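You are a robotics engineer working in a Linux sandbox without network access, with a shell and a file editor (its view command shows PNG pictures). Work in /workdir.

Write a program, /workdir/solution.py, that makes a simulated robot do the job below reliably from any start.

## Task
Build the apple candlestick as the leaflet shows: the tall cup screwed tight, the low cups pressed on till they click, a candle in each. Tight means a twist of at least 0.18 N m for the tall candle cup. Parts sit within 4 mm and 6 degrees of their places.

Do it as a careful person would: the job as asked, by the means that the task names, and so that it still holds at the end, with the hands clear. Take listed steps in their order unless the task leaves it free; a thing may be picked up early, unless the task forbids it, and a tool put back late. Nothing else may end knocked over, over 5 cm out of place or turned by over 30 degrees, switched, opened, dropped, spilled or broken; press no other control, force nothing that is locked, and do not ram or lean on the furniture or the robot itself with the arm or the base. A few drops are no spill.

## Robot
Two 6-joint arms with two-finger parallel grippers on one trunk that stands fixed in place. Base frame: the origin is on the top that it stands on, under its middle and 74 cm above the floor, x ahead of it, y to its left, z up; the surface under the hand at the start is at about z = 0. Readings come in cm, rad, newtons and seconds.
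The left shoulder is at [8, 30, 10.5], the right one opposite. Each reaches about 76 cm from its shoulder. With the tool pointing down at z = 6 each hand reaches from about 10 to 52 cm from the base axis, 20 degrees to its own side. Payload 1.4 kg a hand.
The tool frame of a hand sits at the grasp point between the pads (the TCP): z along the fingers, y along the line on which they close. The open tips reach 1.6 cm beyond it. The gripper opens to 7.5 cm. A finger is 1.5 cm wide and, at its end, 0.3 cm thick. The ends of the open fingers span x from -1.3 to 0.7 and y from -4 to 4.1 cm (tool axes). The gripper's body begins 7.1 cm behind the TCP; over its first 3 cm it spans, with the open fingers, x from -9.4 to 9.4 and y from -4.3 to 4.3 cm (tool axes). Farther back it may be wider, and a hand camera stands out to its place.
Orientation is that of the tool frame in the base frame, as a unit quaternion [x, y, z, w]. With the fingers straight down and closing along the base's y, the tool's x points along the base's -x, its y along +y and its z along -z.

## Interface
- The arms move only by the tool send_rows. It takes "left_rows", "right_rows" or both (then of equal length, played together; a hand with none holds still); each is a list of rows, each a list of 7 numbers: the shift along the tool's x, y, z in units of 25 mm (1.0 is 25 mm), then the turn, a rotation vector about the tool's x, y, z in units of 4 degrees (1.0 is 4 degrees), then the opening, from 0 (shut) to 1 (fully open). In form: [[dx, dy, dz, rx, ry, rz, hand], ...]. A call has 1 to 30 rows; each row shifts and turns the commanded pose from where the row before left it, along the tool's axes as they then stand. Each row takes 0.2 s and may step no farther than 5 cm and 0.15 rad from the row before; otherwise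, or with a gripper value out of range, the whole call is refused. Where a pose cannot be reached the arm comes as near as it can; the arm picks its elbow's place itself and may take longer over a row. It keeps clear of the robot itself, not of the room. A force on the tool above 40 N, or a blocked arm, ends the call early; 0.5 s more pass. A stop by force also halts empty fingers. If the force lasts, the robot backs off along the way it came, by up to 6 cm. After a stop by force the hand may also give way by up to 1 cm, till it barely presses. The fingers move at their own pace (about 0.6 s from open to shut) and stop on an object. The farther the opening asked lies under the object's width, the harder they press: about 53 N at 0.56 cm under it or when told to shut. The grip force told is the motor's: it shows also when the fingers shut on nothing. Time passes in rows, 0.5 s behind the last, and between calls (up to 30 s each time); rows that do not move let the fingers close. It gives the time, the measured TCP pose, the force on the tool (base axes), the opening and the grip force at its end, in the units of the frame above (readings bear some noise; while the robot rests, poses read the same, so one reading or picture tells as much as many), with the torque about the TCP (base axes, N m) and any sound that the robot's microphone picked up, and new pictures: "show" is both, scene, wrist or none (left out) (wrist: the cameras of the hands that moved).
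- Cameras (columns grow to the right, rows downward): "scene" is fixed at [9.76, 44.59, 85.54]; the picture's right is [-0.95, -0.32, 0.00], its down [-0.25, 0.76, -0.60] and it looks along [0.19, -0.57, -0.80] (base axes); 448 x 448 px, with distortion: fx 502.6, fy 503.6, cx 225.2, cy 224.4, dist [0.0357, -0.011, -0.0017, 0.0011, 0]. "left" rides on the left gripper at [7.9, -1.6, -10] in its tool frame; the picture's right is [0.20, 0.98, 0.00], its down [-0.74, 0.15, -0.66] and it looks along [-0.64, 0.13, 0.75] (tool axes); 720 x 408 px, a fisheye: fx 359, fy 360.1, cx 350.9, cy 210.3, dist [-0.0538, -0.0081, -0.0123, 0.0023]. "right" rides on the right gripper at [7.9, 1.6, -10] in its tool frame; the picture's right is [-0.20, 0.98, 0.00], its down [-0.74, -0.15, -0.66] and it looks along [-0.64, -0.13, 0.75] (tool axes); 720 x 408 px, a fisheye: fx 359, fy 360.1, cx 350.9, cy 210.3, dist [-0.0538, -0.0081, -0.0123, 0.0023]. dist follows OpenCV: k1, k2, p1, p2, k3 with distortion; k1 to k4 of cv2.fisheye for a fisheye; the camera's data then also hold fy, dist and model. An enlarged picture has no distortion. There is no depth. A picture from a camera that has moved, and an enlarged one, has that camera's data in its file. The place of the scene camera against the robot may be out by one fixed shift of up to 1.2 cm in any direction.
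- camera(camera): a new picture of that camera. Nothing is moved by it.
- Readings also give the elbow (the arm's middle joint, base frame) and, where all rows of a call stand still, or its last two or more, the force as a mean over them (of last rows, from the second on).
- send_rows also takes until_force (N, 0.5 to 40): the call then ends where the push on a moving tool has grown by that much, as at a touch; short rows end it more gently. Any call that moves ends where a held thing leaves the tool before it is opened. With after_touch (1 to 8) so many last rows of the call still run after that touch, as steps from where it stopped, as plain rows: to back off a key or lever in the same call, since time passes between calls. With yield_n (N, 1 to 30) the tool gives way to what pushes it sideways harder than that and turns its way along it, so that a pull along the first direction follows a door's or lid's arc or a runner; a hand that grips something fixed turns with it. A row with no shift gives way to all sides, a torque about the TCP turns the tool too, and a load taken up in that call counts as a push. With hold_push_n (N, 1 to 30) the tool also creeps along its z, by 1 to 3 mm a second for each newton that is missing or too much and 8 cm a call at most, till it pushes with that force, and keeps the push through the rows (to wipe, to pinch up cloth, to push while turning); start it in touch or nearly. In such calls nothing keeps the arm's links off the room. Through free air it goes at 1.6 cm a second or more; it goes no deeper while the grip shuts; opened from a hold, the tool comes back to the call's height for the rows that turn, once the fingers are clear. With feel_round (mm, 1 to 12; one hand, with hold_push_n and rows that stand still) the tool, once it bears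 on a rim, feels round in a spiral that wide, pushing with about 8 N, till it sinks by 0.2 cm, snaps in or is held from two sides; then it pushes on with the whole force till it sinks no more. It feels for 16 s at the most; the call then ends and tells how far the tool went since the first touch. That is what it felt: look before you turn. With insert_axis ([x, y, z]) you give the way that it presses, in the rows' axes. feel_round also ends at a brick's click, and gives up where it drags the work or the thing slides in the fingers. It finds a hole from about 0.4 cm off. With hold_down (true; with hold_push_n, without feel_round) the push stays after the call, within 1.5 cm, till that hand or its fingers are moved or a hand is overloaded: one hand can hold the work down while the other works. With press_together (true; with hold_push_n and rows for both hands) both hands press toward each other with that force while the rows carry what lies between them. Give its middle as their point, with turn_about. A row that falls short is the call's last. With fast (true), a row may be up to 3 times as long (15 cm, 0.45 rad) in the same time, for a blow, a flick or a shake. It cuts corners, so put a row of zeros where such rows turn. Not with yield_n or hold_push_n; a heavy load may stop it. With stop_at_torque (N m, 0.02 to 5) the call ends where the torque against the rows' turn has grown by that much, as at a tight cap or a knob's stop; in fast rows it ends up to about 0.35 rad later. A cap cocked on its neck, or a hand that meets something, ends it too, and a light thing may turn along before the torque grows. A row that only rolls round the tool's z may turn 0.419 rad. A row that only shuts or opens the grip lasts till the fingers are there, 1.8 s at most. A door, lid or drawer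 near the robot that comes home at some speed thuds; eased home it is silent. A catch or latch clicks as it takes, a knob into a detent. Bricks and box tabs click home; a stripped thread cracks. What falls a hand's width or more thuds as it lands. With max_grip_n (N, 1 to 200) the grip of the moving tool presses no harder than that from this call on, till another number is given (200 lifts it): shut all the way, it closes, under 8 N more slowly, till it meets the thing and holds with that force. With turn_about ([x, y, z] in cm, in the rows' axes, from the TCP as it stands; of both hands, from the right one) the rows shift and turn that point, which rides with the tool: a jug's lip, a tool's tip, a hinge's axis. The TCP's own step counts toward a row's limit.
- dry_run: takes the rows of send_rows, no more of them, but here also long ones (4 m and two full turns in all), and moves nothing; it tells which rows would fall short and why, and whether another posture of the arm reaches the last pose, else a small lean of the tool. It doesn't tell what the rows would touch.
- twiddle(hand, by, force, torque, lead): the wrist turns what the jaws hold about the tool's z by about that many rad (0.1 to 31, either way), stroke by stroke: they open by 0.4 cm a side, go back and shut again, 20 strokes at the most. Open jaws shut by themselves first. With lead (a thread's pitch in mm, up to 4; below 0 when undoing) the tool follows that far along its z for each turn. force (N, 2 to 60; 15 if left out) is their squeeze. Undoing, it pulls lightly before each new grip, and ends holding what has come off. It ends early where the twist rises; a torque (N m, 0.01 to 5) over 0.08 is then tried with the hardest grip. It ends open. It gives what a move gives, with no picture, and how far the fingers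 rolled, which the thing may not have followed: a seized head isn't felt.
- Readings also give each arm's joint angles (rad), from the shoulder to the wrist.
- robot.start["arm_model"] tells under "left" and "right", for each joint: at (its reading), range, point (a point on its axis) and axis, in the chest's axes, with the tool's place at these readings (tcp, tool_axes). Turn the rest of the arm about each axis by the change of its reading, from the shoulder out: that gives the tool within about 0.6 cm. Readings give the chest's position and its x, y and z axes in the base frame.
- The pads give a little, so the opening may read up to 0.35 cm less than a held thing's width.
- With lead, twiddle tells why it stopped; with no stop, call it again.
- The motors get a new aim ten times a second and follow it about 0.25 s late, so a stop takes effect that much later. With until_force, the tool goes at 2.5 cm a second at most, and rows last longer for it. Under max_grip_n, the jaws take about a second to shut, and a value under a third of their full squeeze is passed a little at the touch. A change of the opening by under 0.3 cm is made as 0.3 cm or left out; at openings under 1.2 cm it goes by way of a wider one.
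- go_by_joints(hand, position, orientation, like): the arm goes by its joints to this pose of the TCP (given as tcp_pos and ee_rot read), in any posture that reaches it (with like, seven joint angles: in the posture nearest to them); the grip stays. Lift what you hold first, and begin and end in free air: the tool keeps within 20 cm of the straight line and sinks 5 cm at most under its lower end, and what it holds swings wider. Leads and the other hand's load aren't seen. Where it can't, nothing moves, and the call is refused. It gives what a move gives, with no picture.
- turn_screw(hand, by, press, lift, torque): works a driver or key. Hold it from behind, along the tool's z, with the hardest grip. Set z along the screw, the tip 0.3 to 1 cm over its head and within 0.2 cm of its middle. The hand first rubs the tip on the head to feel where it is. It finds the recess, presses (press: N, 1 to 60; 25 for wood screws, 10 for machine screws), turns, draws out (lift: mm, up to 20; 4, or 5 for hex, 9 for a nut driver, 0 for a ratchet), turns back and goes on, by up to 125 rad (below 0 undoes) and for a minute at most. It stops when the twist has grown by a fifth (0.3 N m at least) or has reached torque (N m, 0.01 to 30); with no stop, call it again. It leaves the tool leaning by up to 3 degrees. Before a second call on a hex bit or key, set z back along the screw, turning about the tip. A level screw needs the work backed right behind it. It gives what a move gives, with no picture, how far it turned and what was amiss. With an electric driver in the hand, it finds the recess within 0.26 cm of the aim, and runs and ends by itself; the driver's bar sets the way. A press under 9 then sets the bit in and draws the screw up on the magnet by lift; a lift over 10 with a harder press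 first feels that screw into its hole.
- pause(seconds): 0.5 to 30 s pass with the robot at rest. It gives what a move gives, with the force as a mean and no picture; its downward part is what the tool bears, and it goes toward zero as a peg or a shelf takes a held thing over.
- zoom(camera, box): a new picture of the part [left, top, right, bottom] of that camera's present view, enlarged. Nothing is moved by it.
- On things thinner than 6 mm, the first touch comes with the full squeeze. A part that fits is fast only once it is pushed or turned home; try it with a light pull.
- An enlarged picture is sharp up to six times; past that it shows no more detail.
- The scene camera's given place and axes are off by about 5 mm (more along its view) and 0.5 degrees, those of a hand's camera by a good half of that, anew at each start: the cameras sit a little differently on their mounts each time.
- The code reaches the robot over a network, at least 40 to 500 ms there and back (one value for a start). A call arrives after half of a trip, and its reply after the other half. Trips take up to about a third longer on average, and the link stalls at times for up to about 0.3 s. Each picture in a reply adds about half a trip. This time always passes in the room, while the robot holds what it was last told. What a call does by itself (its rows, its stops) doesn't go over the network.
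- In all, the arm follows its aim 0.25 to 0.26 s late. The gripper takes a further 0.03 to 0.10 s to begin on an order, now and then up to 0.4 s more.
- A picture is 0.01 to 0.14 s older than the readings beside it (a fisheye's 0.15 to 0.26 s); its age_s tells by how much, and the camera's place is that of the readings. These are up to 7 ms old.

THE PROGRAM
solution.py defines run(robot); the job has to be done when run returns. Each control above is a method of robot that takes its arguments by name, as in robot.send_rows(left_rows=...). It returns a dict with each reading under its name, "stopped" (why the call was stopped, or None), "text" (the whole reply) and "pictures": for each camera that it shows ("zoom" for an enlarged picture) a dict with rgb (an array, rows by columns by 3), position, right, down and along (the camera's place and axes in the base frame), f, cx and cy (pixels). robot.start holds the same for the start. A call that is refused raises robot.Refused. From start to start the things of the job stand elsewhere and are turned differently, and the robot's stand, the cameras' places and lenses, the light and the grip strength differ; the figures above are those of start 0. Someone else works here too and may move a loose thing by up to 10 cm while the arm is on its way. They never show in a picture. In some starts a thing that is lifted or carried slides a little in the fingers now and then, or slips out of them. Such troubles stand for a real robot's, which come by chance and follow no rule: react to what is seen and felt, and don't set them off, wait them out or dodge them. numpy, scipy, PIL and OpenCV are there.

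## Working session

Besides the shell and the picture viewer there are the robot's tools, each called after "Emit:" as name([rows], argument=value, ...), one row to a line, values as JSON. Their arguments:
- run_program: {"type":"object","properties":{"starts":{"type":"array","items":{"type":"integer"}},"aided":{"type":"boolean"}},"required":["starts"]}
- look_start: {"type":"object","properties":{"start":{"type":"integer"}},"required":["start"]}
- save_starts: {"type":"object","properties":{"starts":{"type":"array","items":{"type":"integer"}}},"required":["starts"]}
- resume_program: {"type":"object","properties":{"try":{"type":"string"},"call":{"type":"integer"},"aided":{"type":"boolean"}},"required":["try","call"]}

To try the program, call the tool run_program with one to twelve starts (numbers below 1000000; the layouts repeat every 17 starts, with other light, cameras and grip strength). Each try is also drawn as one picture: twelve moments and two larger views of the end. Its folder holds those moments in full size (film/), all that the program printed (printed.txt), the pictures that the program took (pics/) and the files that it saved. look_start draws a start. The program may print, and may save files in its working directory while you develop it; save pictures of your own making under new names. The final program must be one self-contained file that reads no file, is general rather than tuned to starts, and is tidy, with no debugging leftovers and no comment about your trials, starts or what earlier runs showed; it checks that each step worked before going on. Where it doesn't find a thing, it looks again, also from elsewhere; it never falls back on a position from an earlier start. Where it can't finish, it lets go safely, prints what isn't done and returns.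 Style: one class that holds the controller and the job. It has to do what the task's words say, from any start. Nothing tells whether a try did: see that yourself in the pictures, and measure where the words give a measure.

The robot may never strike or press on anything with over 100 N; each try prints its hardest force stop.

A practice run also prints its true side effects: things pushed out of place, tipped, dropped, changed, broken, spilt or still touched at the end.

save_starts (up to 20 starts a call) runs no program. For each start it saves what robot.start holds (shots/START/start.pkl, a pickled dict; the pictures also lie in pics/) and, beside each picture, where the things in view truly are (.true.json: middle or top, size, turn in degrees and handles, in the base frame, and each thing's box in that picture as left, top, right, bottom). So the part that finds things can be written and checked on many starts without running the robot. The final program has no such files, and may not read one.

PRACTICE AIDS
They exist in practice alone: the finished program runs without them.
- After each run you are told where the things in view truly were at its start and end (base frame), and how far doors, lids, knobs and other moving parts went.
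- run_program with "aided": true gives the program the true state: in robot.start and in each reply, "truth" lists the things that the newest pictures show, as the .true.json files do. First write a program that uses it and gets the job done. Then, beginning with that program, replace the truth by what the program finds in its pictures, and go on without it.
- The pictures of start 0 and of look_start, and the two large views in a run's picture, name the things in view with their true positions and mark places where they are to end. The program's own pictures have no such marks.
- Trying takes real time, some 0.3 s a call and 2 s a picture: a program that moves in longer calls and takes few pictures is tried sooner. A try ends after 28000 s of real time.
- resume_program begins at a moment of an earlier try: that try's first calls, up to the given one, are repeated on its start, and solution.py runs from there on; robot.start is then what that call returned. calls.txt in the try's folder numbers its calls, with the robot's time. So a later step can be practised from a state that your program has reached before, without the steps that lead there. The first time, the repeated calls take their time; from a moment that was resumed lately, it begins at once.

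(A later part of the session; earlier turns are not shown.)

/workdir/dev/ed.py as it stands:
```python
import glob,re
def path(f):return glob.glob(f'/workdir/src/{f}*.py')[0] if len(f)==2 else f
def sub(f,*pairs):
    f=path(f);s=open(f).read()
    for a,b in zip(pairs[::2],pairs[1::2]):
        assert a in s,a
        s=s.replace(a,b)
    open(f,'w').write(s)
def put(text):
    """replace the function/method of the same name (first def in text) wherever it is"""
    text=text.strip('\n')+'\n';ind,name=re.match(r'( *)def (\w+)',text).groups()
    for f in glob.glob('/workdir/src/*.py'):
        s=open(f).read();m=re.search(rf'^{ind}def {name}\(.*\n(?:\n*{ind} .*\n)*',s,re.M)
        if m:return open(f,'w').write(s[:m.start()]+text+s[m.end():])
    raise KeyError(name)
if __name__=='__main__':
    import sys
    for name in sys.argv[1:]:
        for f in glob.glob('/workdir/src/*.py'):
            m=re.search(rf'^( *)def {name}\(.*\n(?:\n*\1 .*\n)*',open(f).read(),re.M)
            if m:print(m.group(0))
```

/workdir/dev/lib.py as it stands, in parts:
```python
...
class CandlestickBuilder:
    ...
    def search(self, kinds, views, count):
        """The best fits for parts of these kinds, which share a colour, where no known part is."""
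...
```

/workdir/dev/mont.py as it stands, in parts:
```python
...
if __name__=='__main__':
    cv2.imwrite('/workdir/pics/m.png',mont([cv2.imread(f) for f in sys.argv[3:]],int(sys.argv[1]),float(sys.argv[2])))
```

```bash
cd /workdir; cp solution.py dev/final_034.py
cat > /tmp/m.py <<'E'
import numpy as np
# start: foot start(x,y,yaw), foot end, long yaw, short yaw, long cups, short cups
D={204:((38,-3,-90),(38,-2.8,-94),-95,-6,[(37.1,-11.6),(38.8,5.9)],[(44.2,-3.4),(31.8,-2.2)]),
205:((38,-3,-90),(37.8,-3.7,-97),-97,-8,[(36.7,-12.5),(38.9,5.0)],[(31.7,-2.9),(44.0,-4.6)]),
206:((32.6,2,-88),(32.5,1.5,-93),-94,-4,[(31.9,-7.2),(33.0,10.3)],[(26.3,2.0),(38.6,1.0)]),
207:((38,2,-90),(38.3,1.6,-94),-93,-5,[(37.8,-7.2),(38.7,10.4)],[(32.0,2.2),(44.4,1.1)]),
208:((37.8,3.4,-89),(38,2.8,-96),-96,-7,[(37.2,-6),(38.9,11.5)],[(31.9,3.5),(44.2,2.0)]),
209:((32.7,12.5,-88),(33,12.2,-92),87,-4,[(33.5,21),(32.4,3.4)],[(26.8,12.6),(39.2,11.8)]),
210:((34,6.5,85),(33.9,6.1,81),-99,-10,[(32.5,-2.6),(35.3,14.7)],[(27.8,7.1),(40,5)]),
211:((33,7,-90),(32.8,7.1,-98),-99,-10,[(31.4,-1.6),(34.1,15.7)],[(26.6,8.1),(38.9,6)]),
212:((38,-3,-90),(37.8,-3.3,-97),-97,-8,[(36.7,-12),(38.9,5.5)],[(31.6,-2.4),(43.9,-4.2)]),
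213:((33.3,-8.3,-7),(32.9,-8.9,-13),-104,-15,[(30.7,-17.4),(35.1,-.4)],[(38.8,-10.5),(26.9,-7.2)]),
214:((37.9,2.7,-89),(37.5,2.8,-95),-96,-7,[(36.6,-6),(38.3,11.5)],[(43.7,2.1),(31.3,3.5)]),
215:((38,12,-90),(37.4,12,-95),85,-7,[(38.2,20.7),(36.5,3.2)],[(31.2,12.7),(43.5,11.3)]),
216:((33,-3,-90),(32.7,-2.7,-96),-96,-11,[(33.7,6),(31.7,-11.5)],[(38.7,-4),(26.6,-1.5)]),
217:((38,12,-90),(38.3,11.8,-93),85,-5,[(39.1,20.6),(37.6,3.1)],[(32.1,12.3),(44.5,11.3)]),
218:((33,7,-90),(31.9,6.9,-99),80,-10,[(30.4,-1.8),(33.4,15.5)],[(25.8,7.9),(38,5.9)]),
219:((28,-3,-90),(27.7,-2.3,-94),-95,-5,[(28.5,6.5),(27,-11.1)],[(33.9,-2.8),(21.6,-1.8)])}
w=lambda a:(a+45)%90-45
def off(c,f,yaw,r):
    u=r*np.array([np.cos(np.radians(yaw)),np.sin(np.radians(yaw))]);d=np.array(c)-f[:2]
    return 10*min(np.linalg.norm(d-u),np.linalg.norm(d+u))
for k,(s,f,l,h,lc,sc) in D.items():
    a,b=w(l-f[2]),w(h-f[2])
    print(k,f"foot {10*np.hypot(f[0]-s[0],f[1]-s[1]):3.0f}mm {f[2]-s[2]:3}deg | bars vs foot {a:2} {b:2} | cups vs peg {max([off(c,f,l,8.8) for c in lc]+[off(c,f,h,6.2) for c in sc]):.1f}mm vs foot's frame {max([off(c,f,l-a,8.8) for c in lc]+[off(c,f,h-b,6.2) for c in sc]):.1f}mm")
E
python3 /tmp/m.py; ls runs/034_start216/pics | wc -l; ls runs/034_start216/pics | sed -n '100,104p'; ls runs/034_start216/film
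```

```text
204 foot   2mm  -4deg | bars vs foot -1 -2 | cups vs peg 1.4mm vs foot's frame 2.9mm
205 foot   7mm  -7deg | bars vs foot  0 -1 | cups vs peg 0.7mm vs foot's frame 1.5mm
206 foot   5mm  -5deg | bars vs foot -1 -1 | cups vs peg 1.2mm vs foot's frame 2.0mm
207 foot   5mm  -4deg | bars vs foot  1 -1 | cups vs peg 1.4mm vs foot's frame 2.1mm
208 foot   6mm  -7deg | bars vs foot  0 -1 | cups vs peg 1.3mm vs foot's frame 1.6mm
209 foot   4mm  -4deg | bars vs foot -1 -2 | cups vs peg 1.4mm vs foot's frame 2.9mm
210 foot   4mm  -4deg | bars vs foot  0 -1 | cups vs peg 0.9mm vs foot's frame 1.3mm
211 foot   2mm  -8deg | bars vs foot -1 -2 | cups vs peg 1.2mm vs foot's frame 2.4mm
212 foot   4mm  -7deg | bars vs foot  0 -1 | cups vs peg 0.7mm vs foot's frame 1.5mm
213 foot   7mm  -6deg | bars vs foot -1 -2 | cups vs peg 1.0mm vs foot's frame 3.1mm
214 foot   4mm  -6deg | bars vs foot -1 -2 | cups vs peg 1.3mm vs foot's frame 1.6mm
215 foot   6mm  -5deg | bars vs foot  0 -2 | cups vs peg 1.4mm vs foot's frame 1.8mm
216 foot   4mm  -6deg | bars vs foot  0 -5 | cups vs peg 1.5mm vs foot's frame 6.7mm
217 foot   4mm  -3deg | bars vs foot -2 -2 | cups vs peg 0.9mm vs foot's frame 3.4mm
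218 foot  11mm  -9deg | bars vs foot -1 -1 | cups vs peg 0.8mm vs foot's frame 1.5mm
219 foot   8mm  -4deg | bars vs foot -1 -1 | cups vs peg 0.9mm vs foot's frame 1.9mm
732
1075_zoom.png
1077_zoom.json
1077_zoom.png
1079_zoom.json
1079_zoom.png
00_0s.png
01_77s.png
02_138s.png
03_349s.png
04_683s.png
05_943s.png
06_1296s.png
07_1598s.png
08_2187s.png
09_2995s.png
10_3324s.png
11_3771s.png
```

View /workdir/runs/034_start216/film.png

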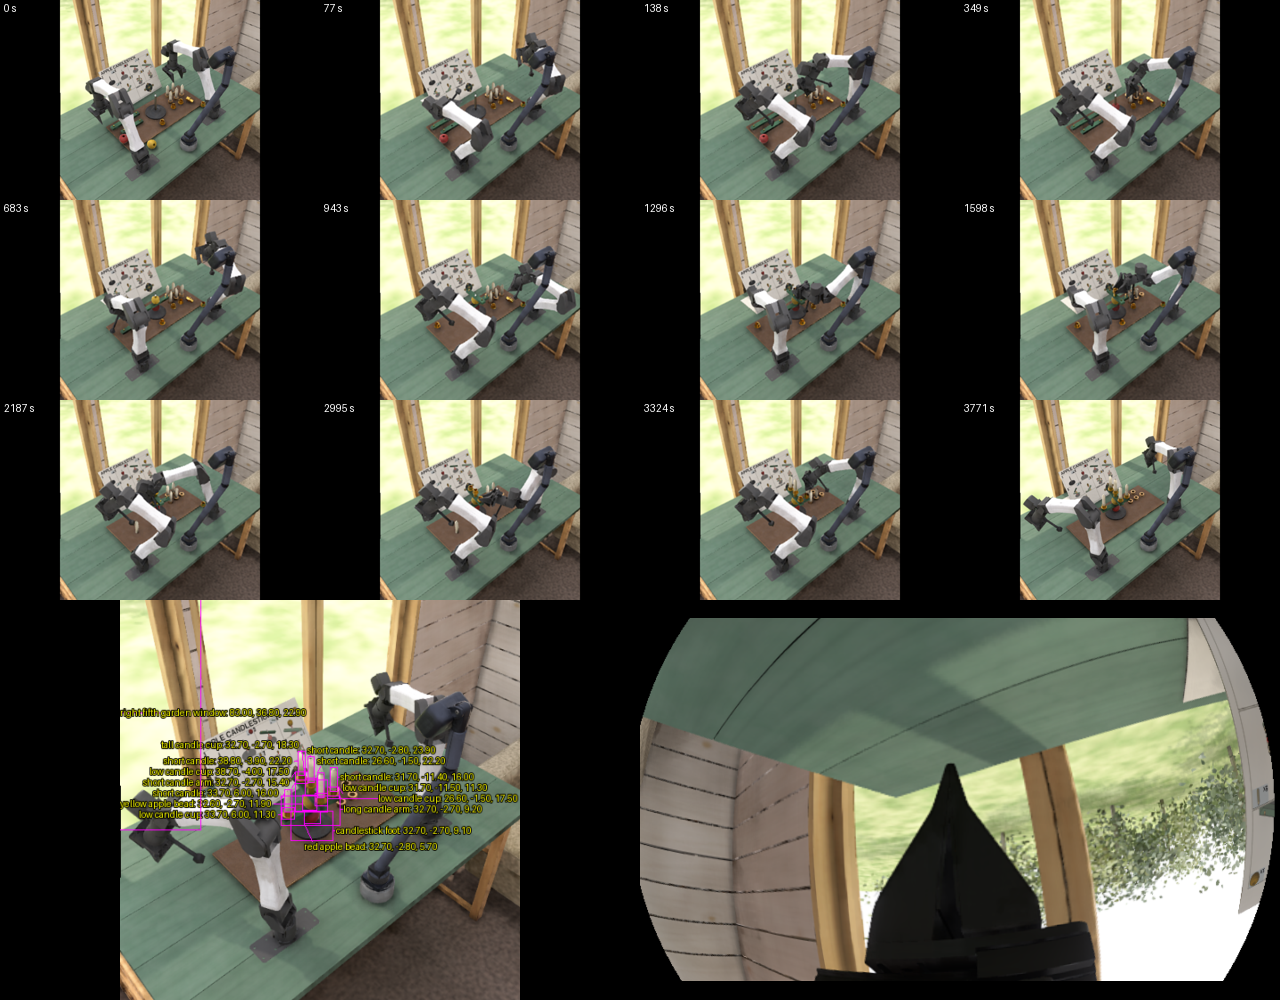

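```bash
cd /workdir; cat > dev/sheet.py <<'E'
import sys,glob,re,cv2,numpy as np
run,lo,hi,count=sys.argv[1],*map(int,sys.argv[2:5]);S=int(sys.argv[5]) if len(sys.argv)>5 else 190
fs=sorted((int(re.search(r'/(\d+)_',f)[1]),f) for f in glob.glob(f'/workdir/runs/{run}/pics/*.png'))
fs=[f for f in fs if lo<=f[0]<=hi];fs=[fs[i] for i in np.unique(np.linspace(0,len(fs)-1,count).round().astype(int))]
C=1520//S;im=np.zeros((-(-len(fs)//C)*S,C*S,3),np.uint8)
for k,(n,f) in enumerate(fs):
    p=cv2.imread(f);s=S/max(p.shape[:2]);p=cv2.resize(p,None,fx=s,fy=s,interpolation=cv2.INTER_AREA)[:S,:S]
    cv2.putText(p,str(n),(3,16),0,.55,(0,0,0),3);cv2.putText(p,str(n),(3,16),0,.55,(255,255,0),1)
    im[k//C*S:k//C*S+p.shape[0],k%C*S:k%C*S+p.shape[1]]=p
cv2.imwrite('/workdir/pics/m.png',im)
E
python3 dev/sheet.py 034_start216 58 400 48; cat runs/034_start216/pics/1077_zoom.json | head -c 600
```

```text
{"position": [36.17, -23.9, 27.14], "right": [0.9508, -0.3077, 0.0354], "down": [-0.3004, -0.8887, 0.3463], "along": [-0.0752, -0.3399, -0.9374], "f": 248.4, "cx": 532.5, "cy": 532.5, "age_s": 0.19}Traceback (most recent call last):
  File "/workdir/dev/sheet.py", line 4, in <module>
    fs=[f for f in fs if lo<=f[0]<=hi];fs=[fs[i] for i in np.unique(np.linspace(0,len(fs)-1,count).round().astype(int))]
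                                           ~~^^^
IndexError: list index out of range
```

View /workdir/pics/m.png

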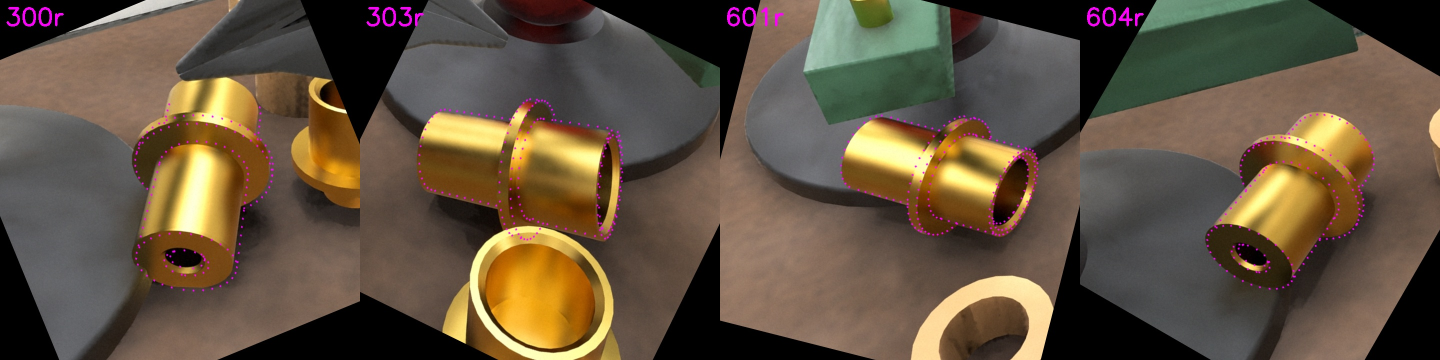

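```bash
cd /workdir; for r in 034_start216 034_start212 034_start214 033_start210; do ls runs/$r/pics | grep png | sed 's/_.*//' | sort -n | tr '\n' ' ' | awk '{print NF, $1, $2, $3, $4, $5, "...", $NF}'; done; ls runs/034_start216/pics | grep png | sed 's/_.*//' | sort -n | tr '\n' ' ' | cut -c1-700; echo; ls runs/034_start216; python3 dev/sheet.py 034_start216 400 1400 48 && echo ok
```

```text
366 000 000 000 010 013 ... 1458
344 000 000 000 010 013 ... 1308
319 000 000 000 010 013 ... 1280
383 000 000 000 010 013 ... 1552
000 000 000 010 013 017 019 022 025 027 031 034 037 040 043 049 052 056 058 061 063 066 069 071 074 076 079 084 088 092 094 100 106 110 111 113 114 135 139 146 148 154 159 163 164 167 168 190 194 200 204 211 213 218 225 228 229 234 235 238 239 241 242 260 263 267 269 274 282 285 286 291 292 308 311 315 318 323 327 333 342 346 348 350 353 356 360 364 366 371 383 386 389 391 395 399 402 405 407 413 419 422 423 430 431 433 434 438 439 442 451 463 476 488 501 513 525 538 550 562 575 587 599 612 624 629 631 633 635 637 639 641 643 645 647 649 651 653 659 664 666 668 670 672 674 676 678 680 682 684 686 688 693 698 700 702 704 706 708 710 712 714 716 718 720 722 728 733 735 737 739 741 743 745 747 

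calls.txt
film
film.png
pics
printed.txt
solution.pyTraceback (most recent call last):
  File "/workdir/dev/sheet.py", line 4, in <module>
    fs=[f for f in fs if lo<=f[0]<=hi];fs=[fs[i] for i in np.unique(np.linspace(0,len(fs)-1,count).round().astype(int))]
                                           ~~^^^
IndexError: list index out of range
```

```bash
cd /workdir; sed -i "s#r'/(\\\\d+)_'#r'pics/(\\\\d+)_'#" dev/sheet.py; grep -n "re.search" dev/sheet.py; rm pics/m.png; python3 dev/sheet.py 034_start216 58 440 56 && echo ok
```

```text
3:fs=sorted((int(re.search(r'pics/(\d+)_',f)[1]),f) for f in glob.glob(f'/workdir/runs/{run}/pics/*.png'))
ok
```

View /workdir/pics/m.png

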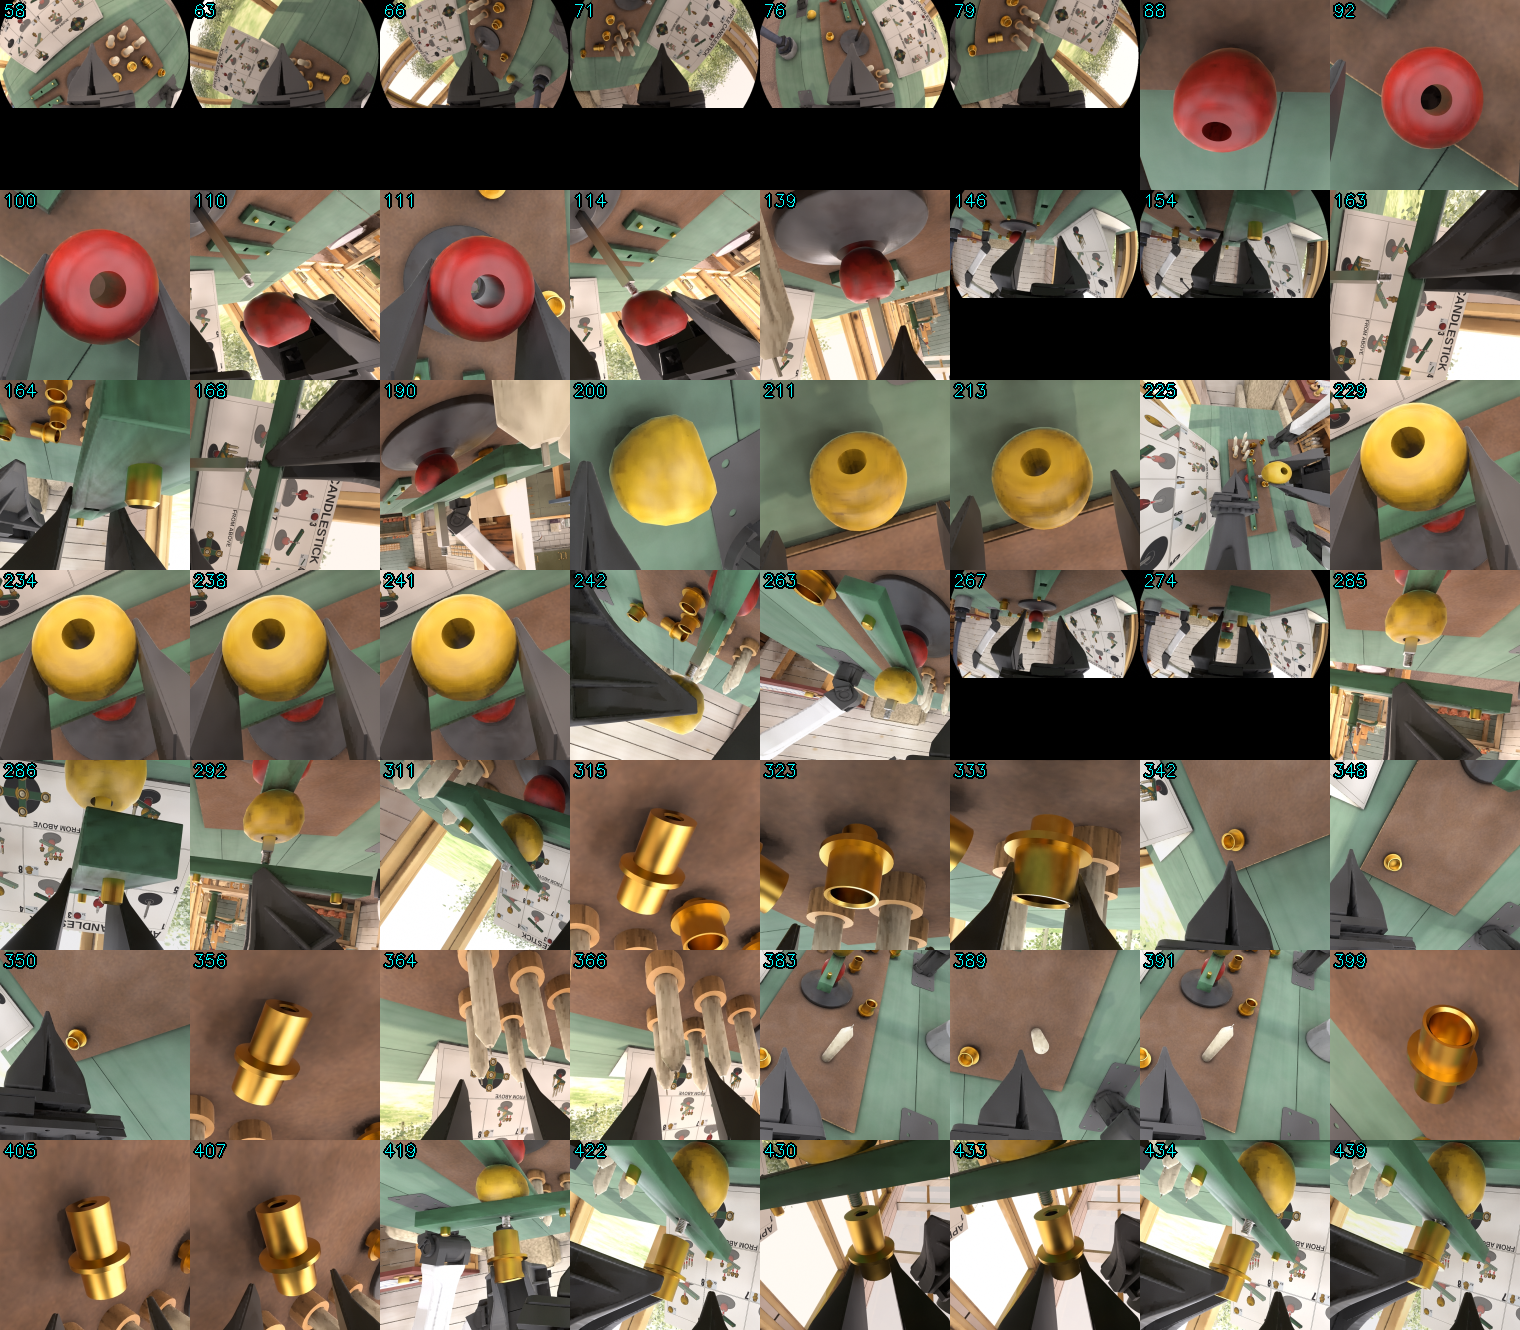

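```bash
cd /workdir; python3 dev/sheet.py 034_start216 760 1130 64 && echo ok
```

```text
ok
```

View /workdir/pics/m.png

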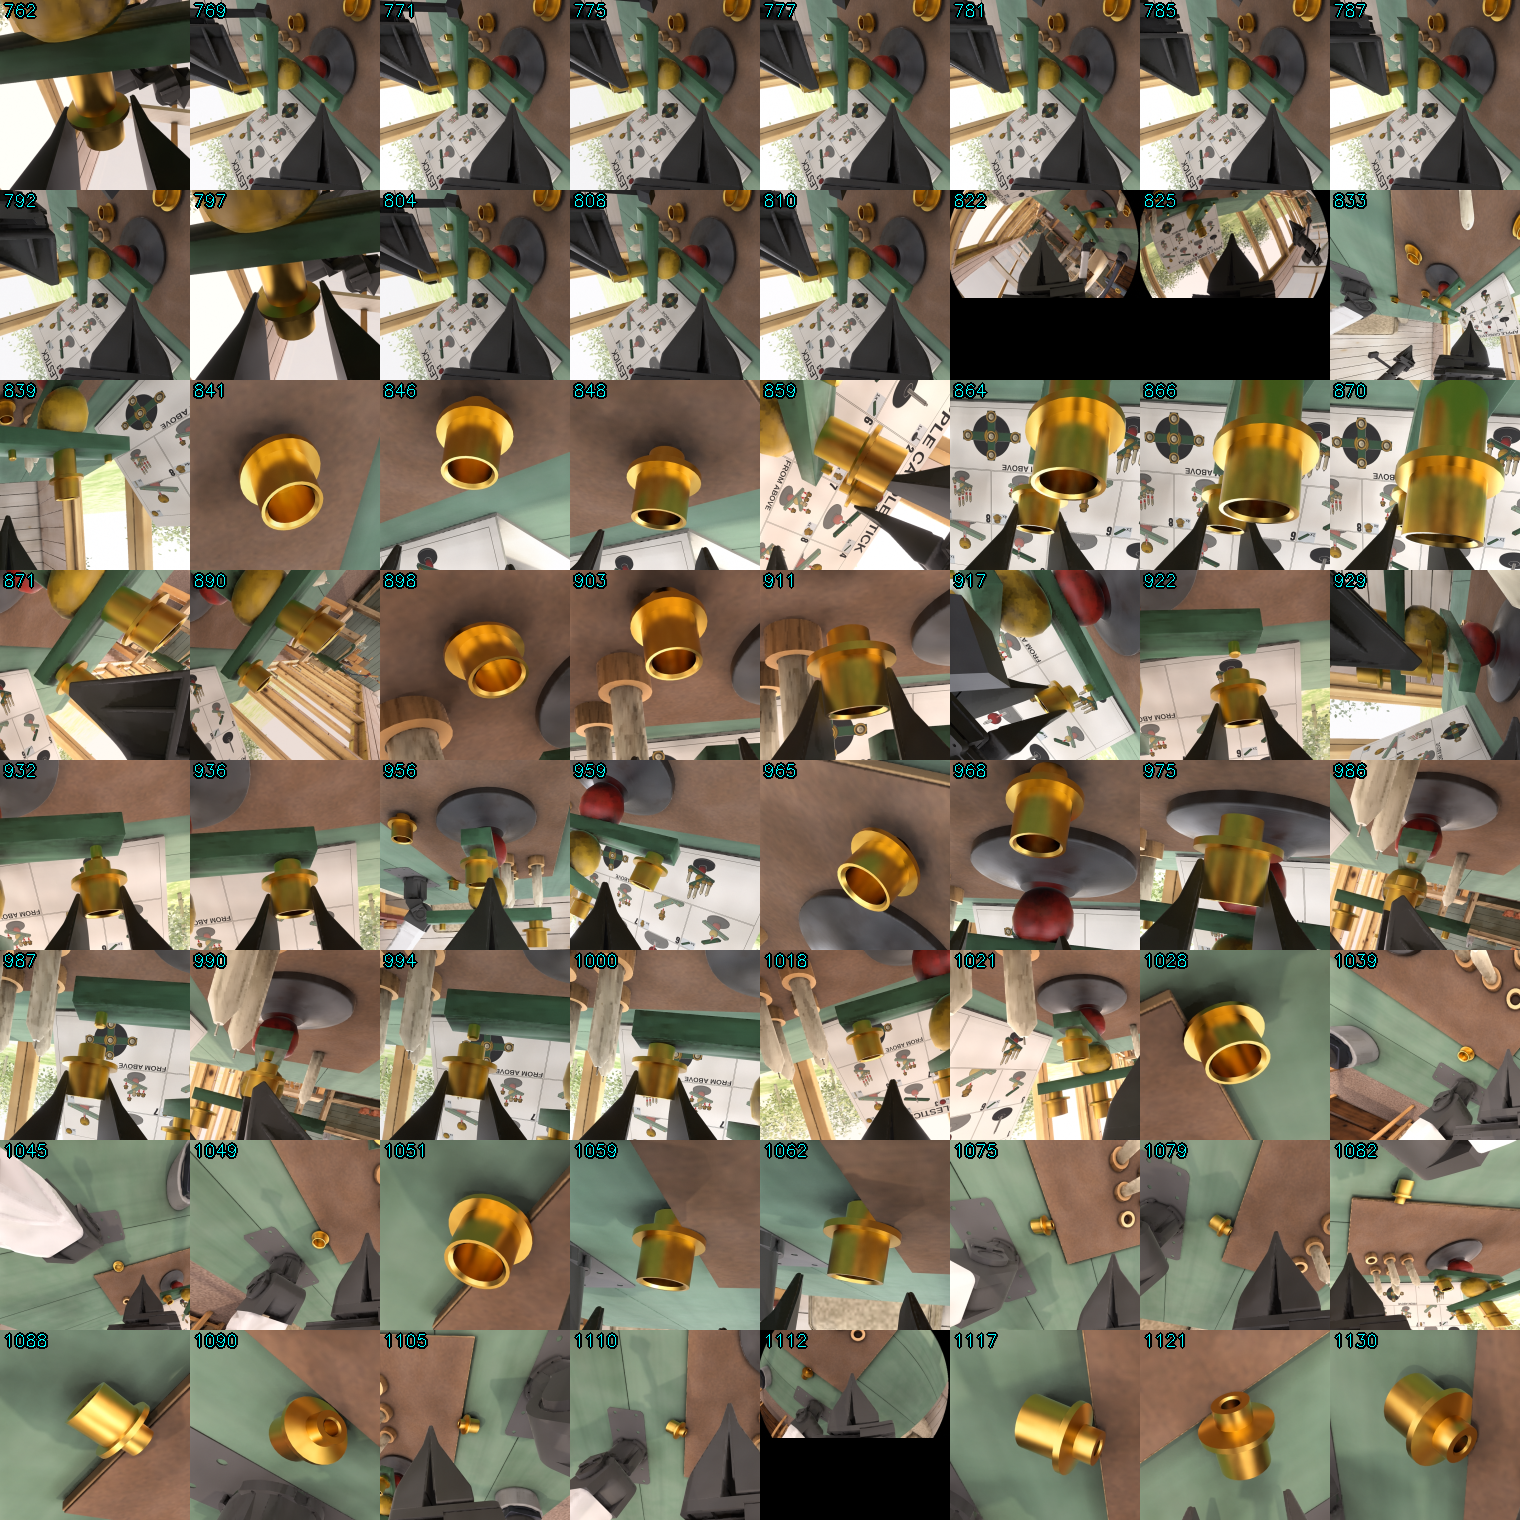

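```bash
cd /workdir; python3 dev/sheet.py 034_start216 194 225 8 && cp pics/m.png /tmp/a.png; python3 dev/sheet.py 034_start216 1117 1260 40 && cp pics/m.png /tmp/b.png; python3 -c "
import cv2,numpy as np;cv2.imwrite('/workdir/pics/m.png',np.vstack([cv2.imread('/tmp/a.png'),cv2.imread('/tmp/b.png')]))"; python3 dev/ed.py set_down lose; sed -n '200,216p' runs/034_start216/calls.txt | tr '\n' ';'
```

```text
    def set_down(self, arm, place, hold):
        """Puts the held part on the board or the table. It may roll there, so it counts as lost."""
        part = arm.held
        self.travel(arm, inverse(arm.side, shifted(hold.tool, place.rise * Z)))
        self.settle(arm, shifted(hold.tool, 0.7 * Z), 0.3)
        self.glide(arm, shifted(hold.tool, -0.2 * Z), pace=0.1)
        self.note("set down", (arm.tool - hold.tool)[:3, 3], arm.force)
        part.last_pose, part.pose = part.pose, None
        self.let_go(arm, hold)

    def lose(self, part):
        part.last_pose, part.pose, part.base, part.done = part.pose, None, None, False
        raise Setback(f"the {part.kind} isn't where it was")

200 612.7 s zoom;201 615.6 s send_rows;202 617.0 s send_rows;203 618.4 s send_rows;204 619.8 s send_rows;205 623.6 s send_rows;206 626.5 s send_rows;207 628.2 s send_rows;208 629.7 s send_rows;209 630.9 s send_rows;210 632.5 s send_rows;211 633.9 s send_rows;212 637.3 s send_rows;213 643.1 s send_rows;214 648.7 s send_rows;215 654.6 s send_rows;216 660.4 s send_rows;
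```

View /workdir/pics/m.png

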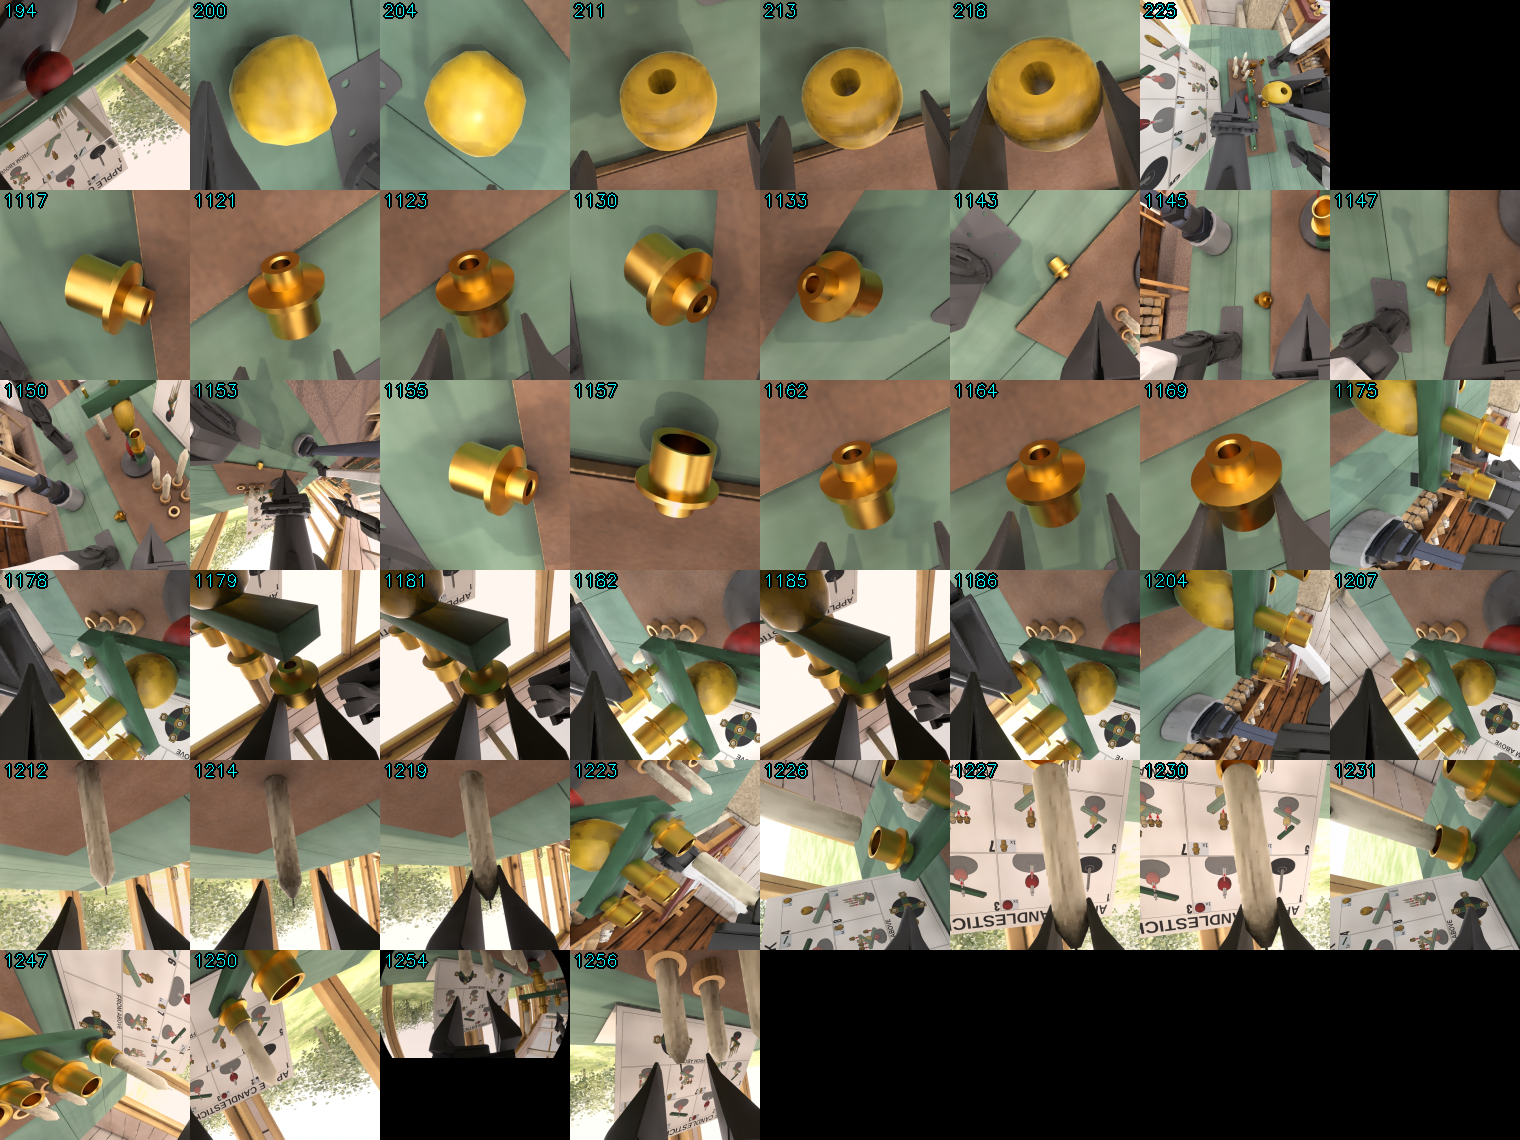

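```bash
cd /workdir; python3 dev/sheet.py 034_start214 56 135 24 && cp pics/m.png /tmp/a.png; python3 dev/sheet.py 033_start210 255 420 32 && cp pics/m.png /tmp/b.png; python3 -c "
import cv2,numpy as np;cv2.imwrite('/workdir/pics/m.png',np.vstack([cv2.imread('/tmp/a.png'),cv2.imread('/tmp/b.png')]))"; python3 dev/sheet.py 034_start212 1030 1308 56 >/dev/null; cp pics/m.png pics/m2.png;  python3 -c "
import cv2,numpy as np;cv2.imwrite('/workdir/pics/m.png',np.vstack([cv2.imread('/tmp/a.png'),cv2.imread('/tmp/b.png')]))"
```

```text
(no output)
```

View /workdir/pics/m.png

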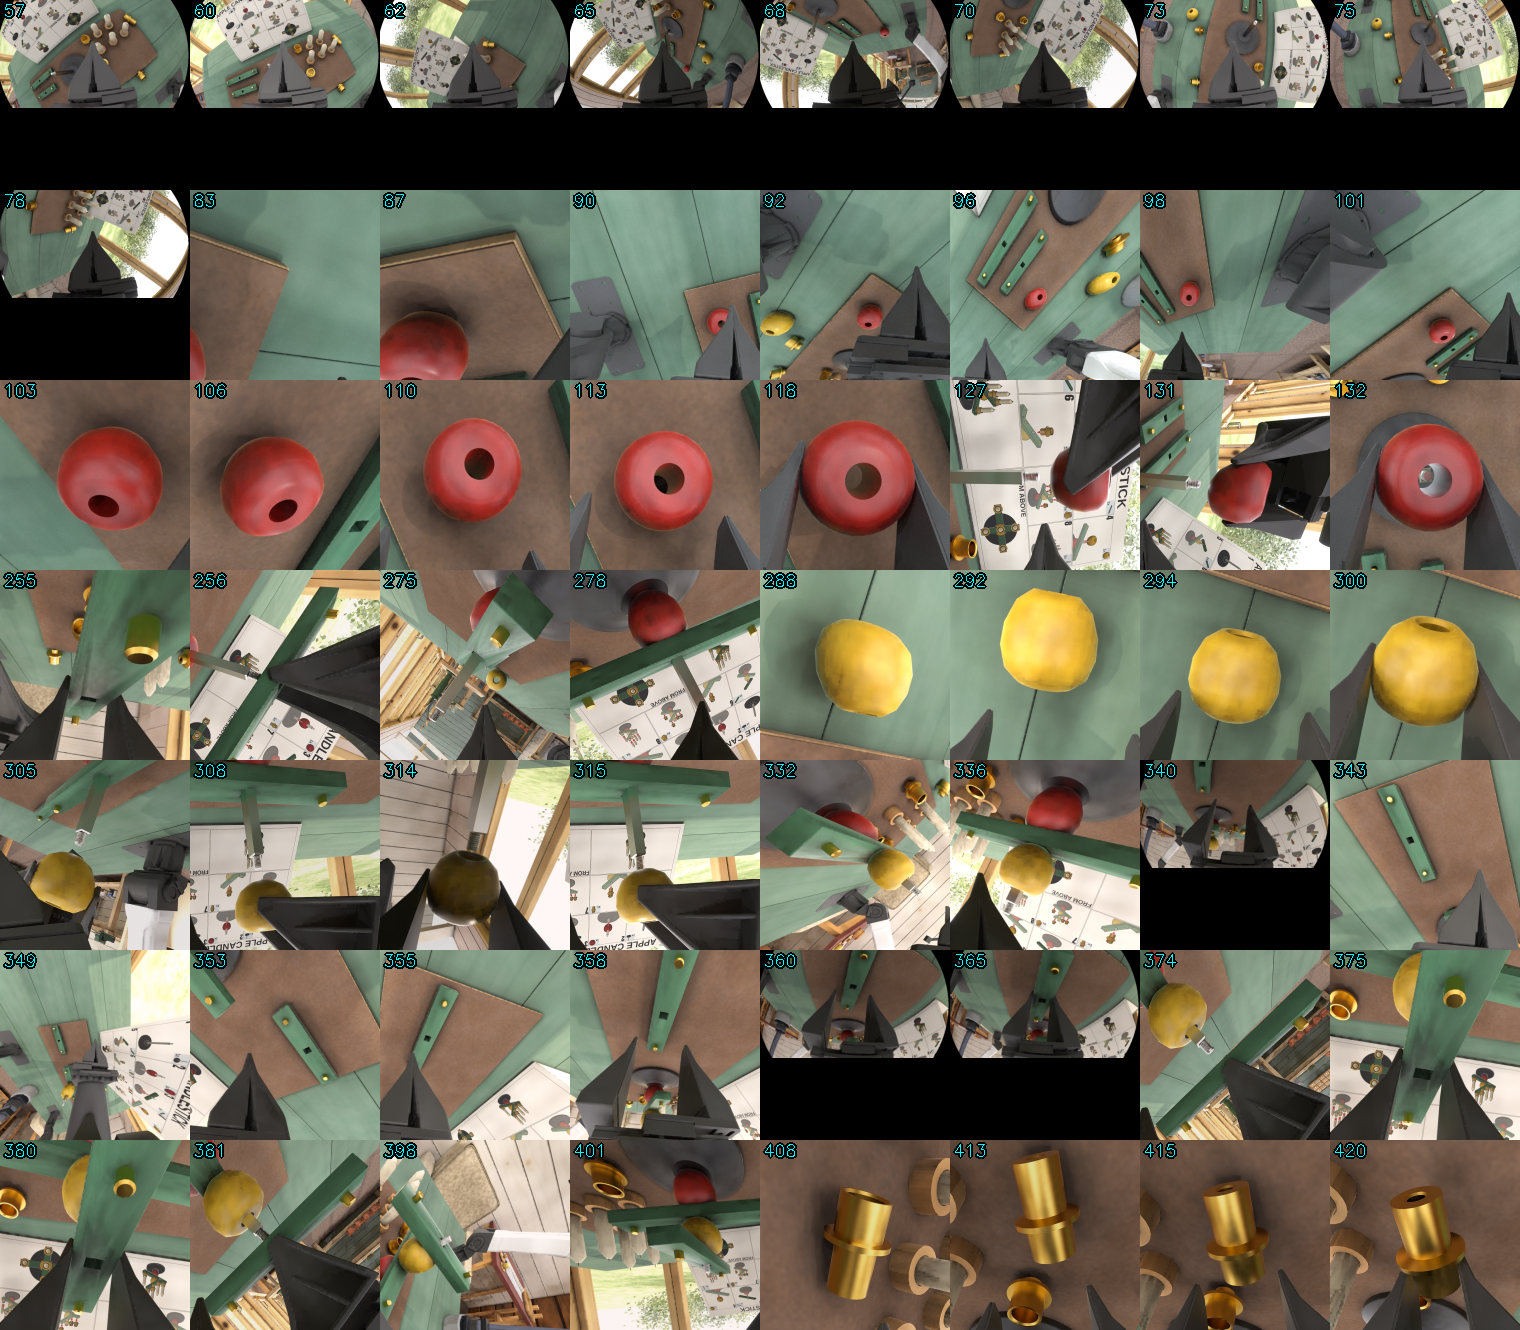

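View /workdir/pics/m2.png

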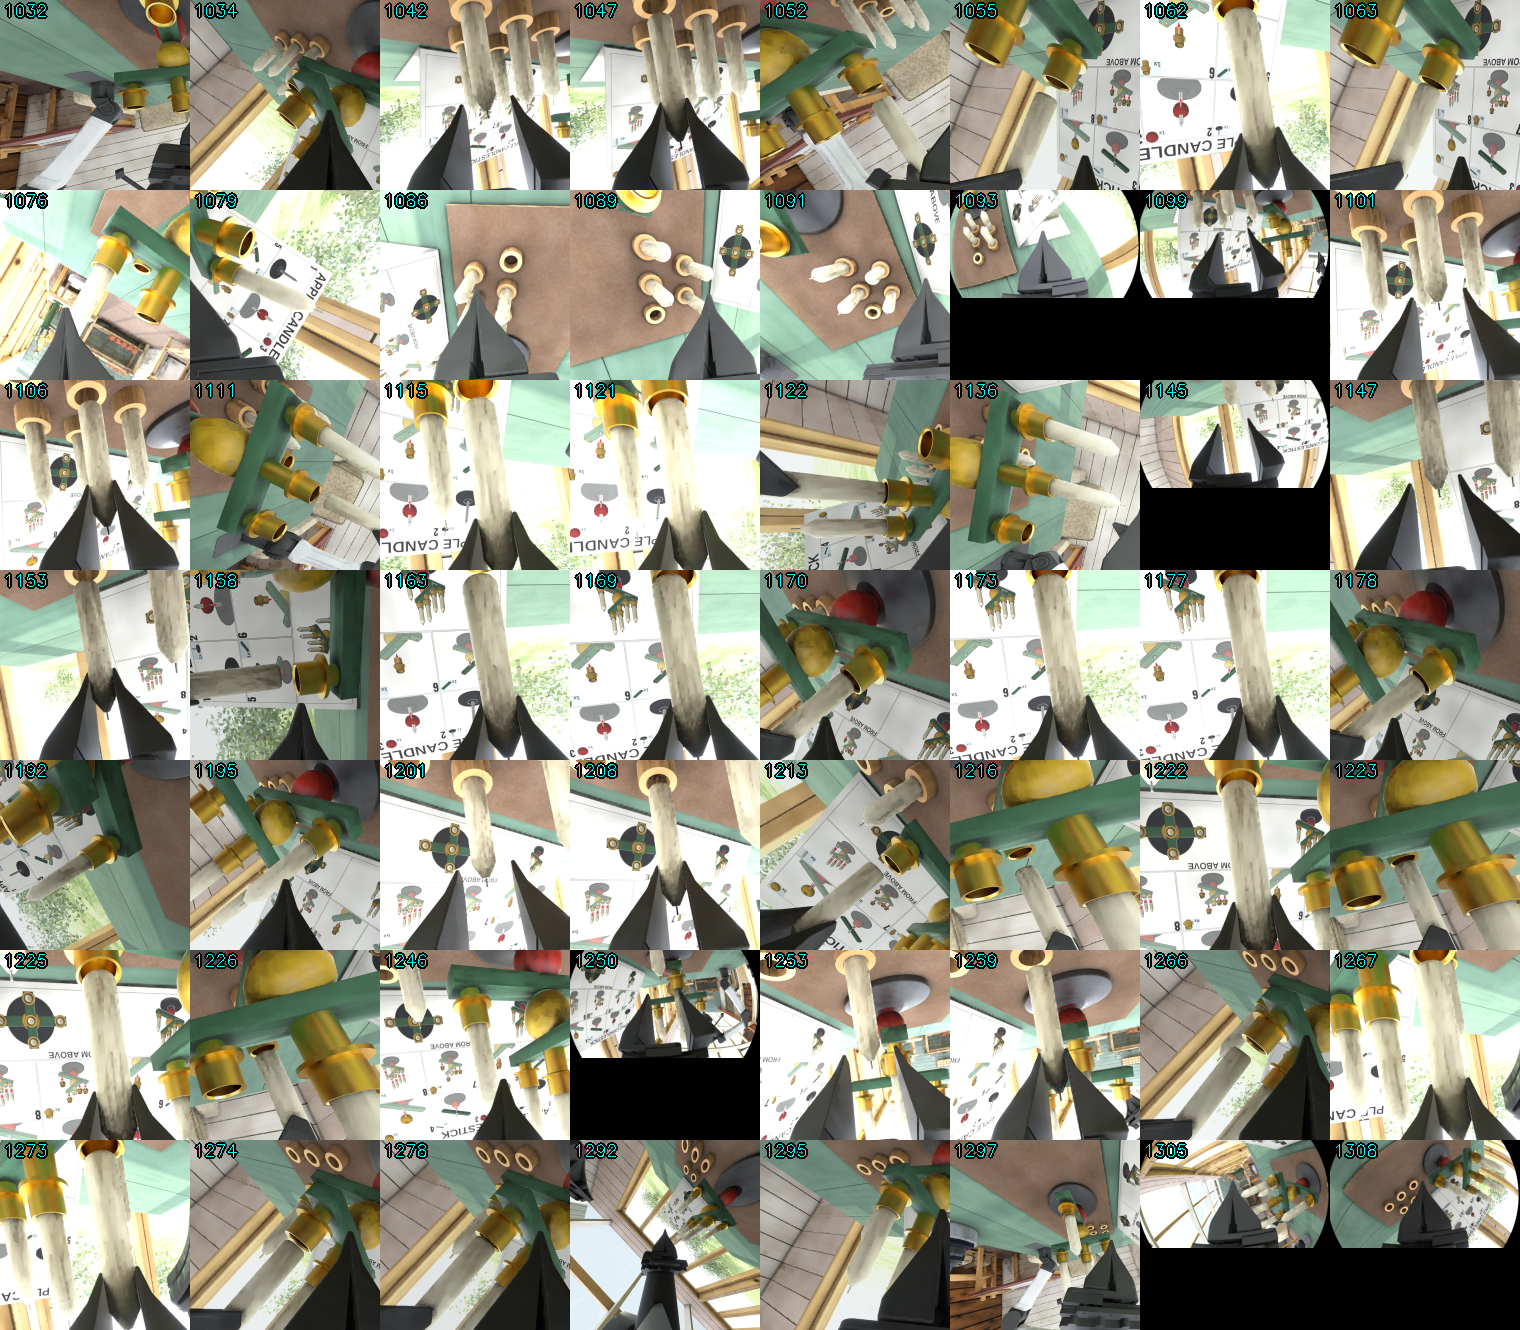

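```bash
cd /workdir; cmp solution.py runs/034_start219/solution.py && cmp solution.py runs/033_start204/solution.py && echo "identical to the tested file"; python3 -m py_compile solution.py && echo compiles; grep -nEi "trial|earlier run|practice|debug|todo|truth|aided|\bopen\(|pickle|np\.load|imread|imwrite|note\(|layout" solution.py; grep -nE "^class |^def run|print\(" solution.py; grep -n "#" solution.py | grep -v -- "-----" | cut -c1-140
```

```text
identical to the tested file
compiles
986:            trial = unknowns[own] + 1e-3 * np.eye(len(own) + 1, len(own), -1)
987:            errors = ERROR_MEAN + trial[:, :count] * ERROR_SPREAD
988:            q = view.motors + joint_error(view.arm.side, view.motors, errors) + trial[:, count:] * JOINT_PLAY
736:class Setback(Exception):
740:class Impasse(Exception):
744:class CandlestickBuilder:
2044:                print(f"Trying again, as {setback}.")
2096:            print(f"Stopped: {trouble}.")
2099:        print("Not done: " + ", ".join(missing) + "." if missing else "The candlestick is built.")
2102:def run(robot):
173:# An arm's errors: six joint offsets, the give of its large and of its small joints under load
174:# (rad per N m), and the turn and shift of its camera on the mount.
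263:# The robot's shape: as solids (link, solid) for what it hides, and as balls for what it might touch.
302:# The proportions of red, green and blue to which each camera's median colour is balanced.
446:# What goes on the post, in the leaflet's order, and at what height above the foot's underside.
```

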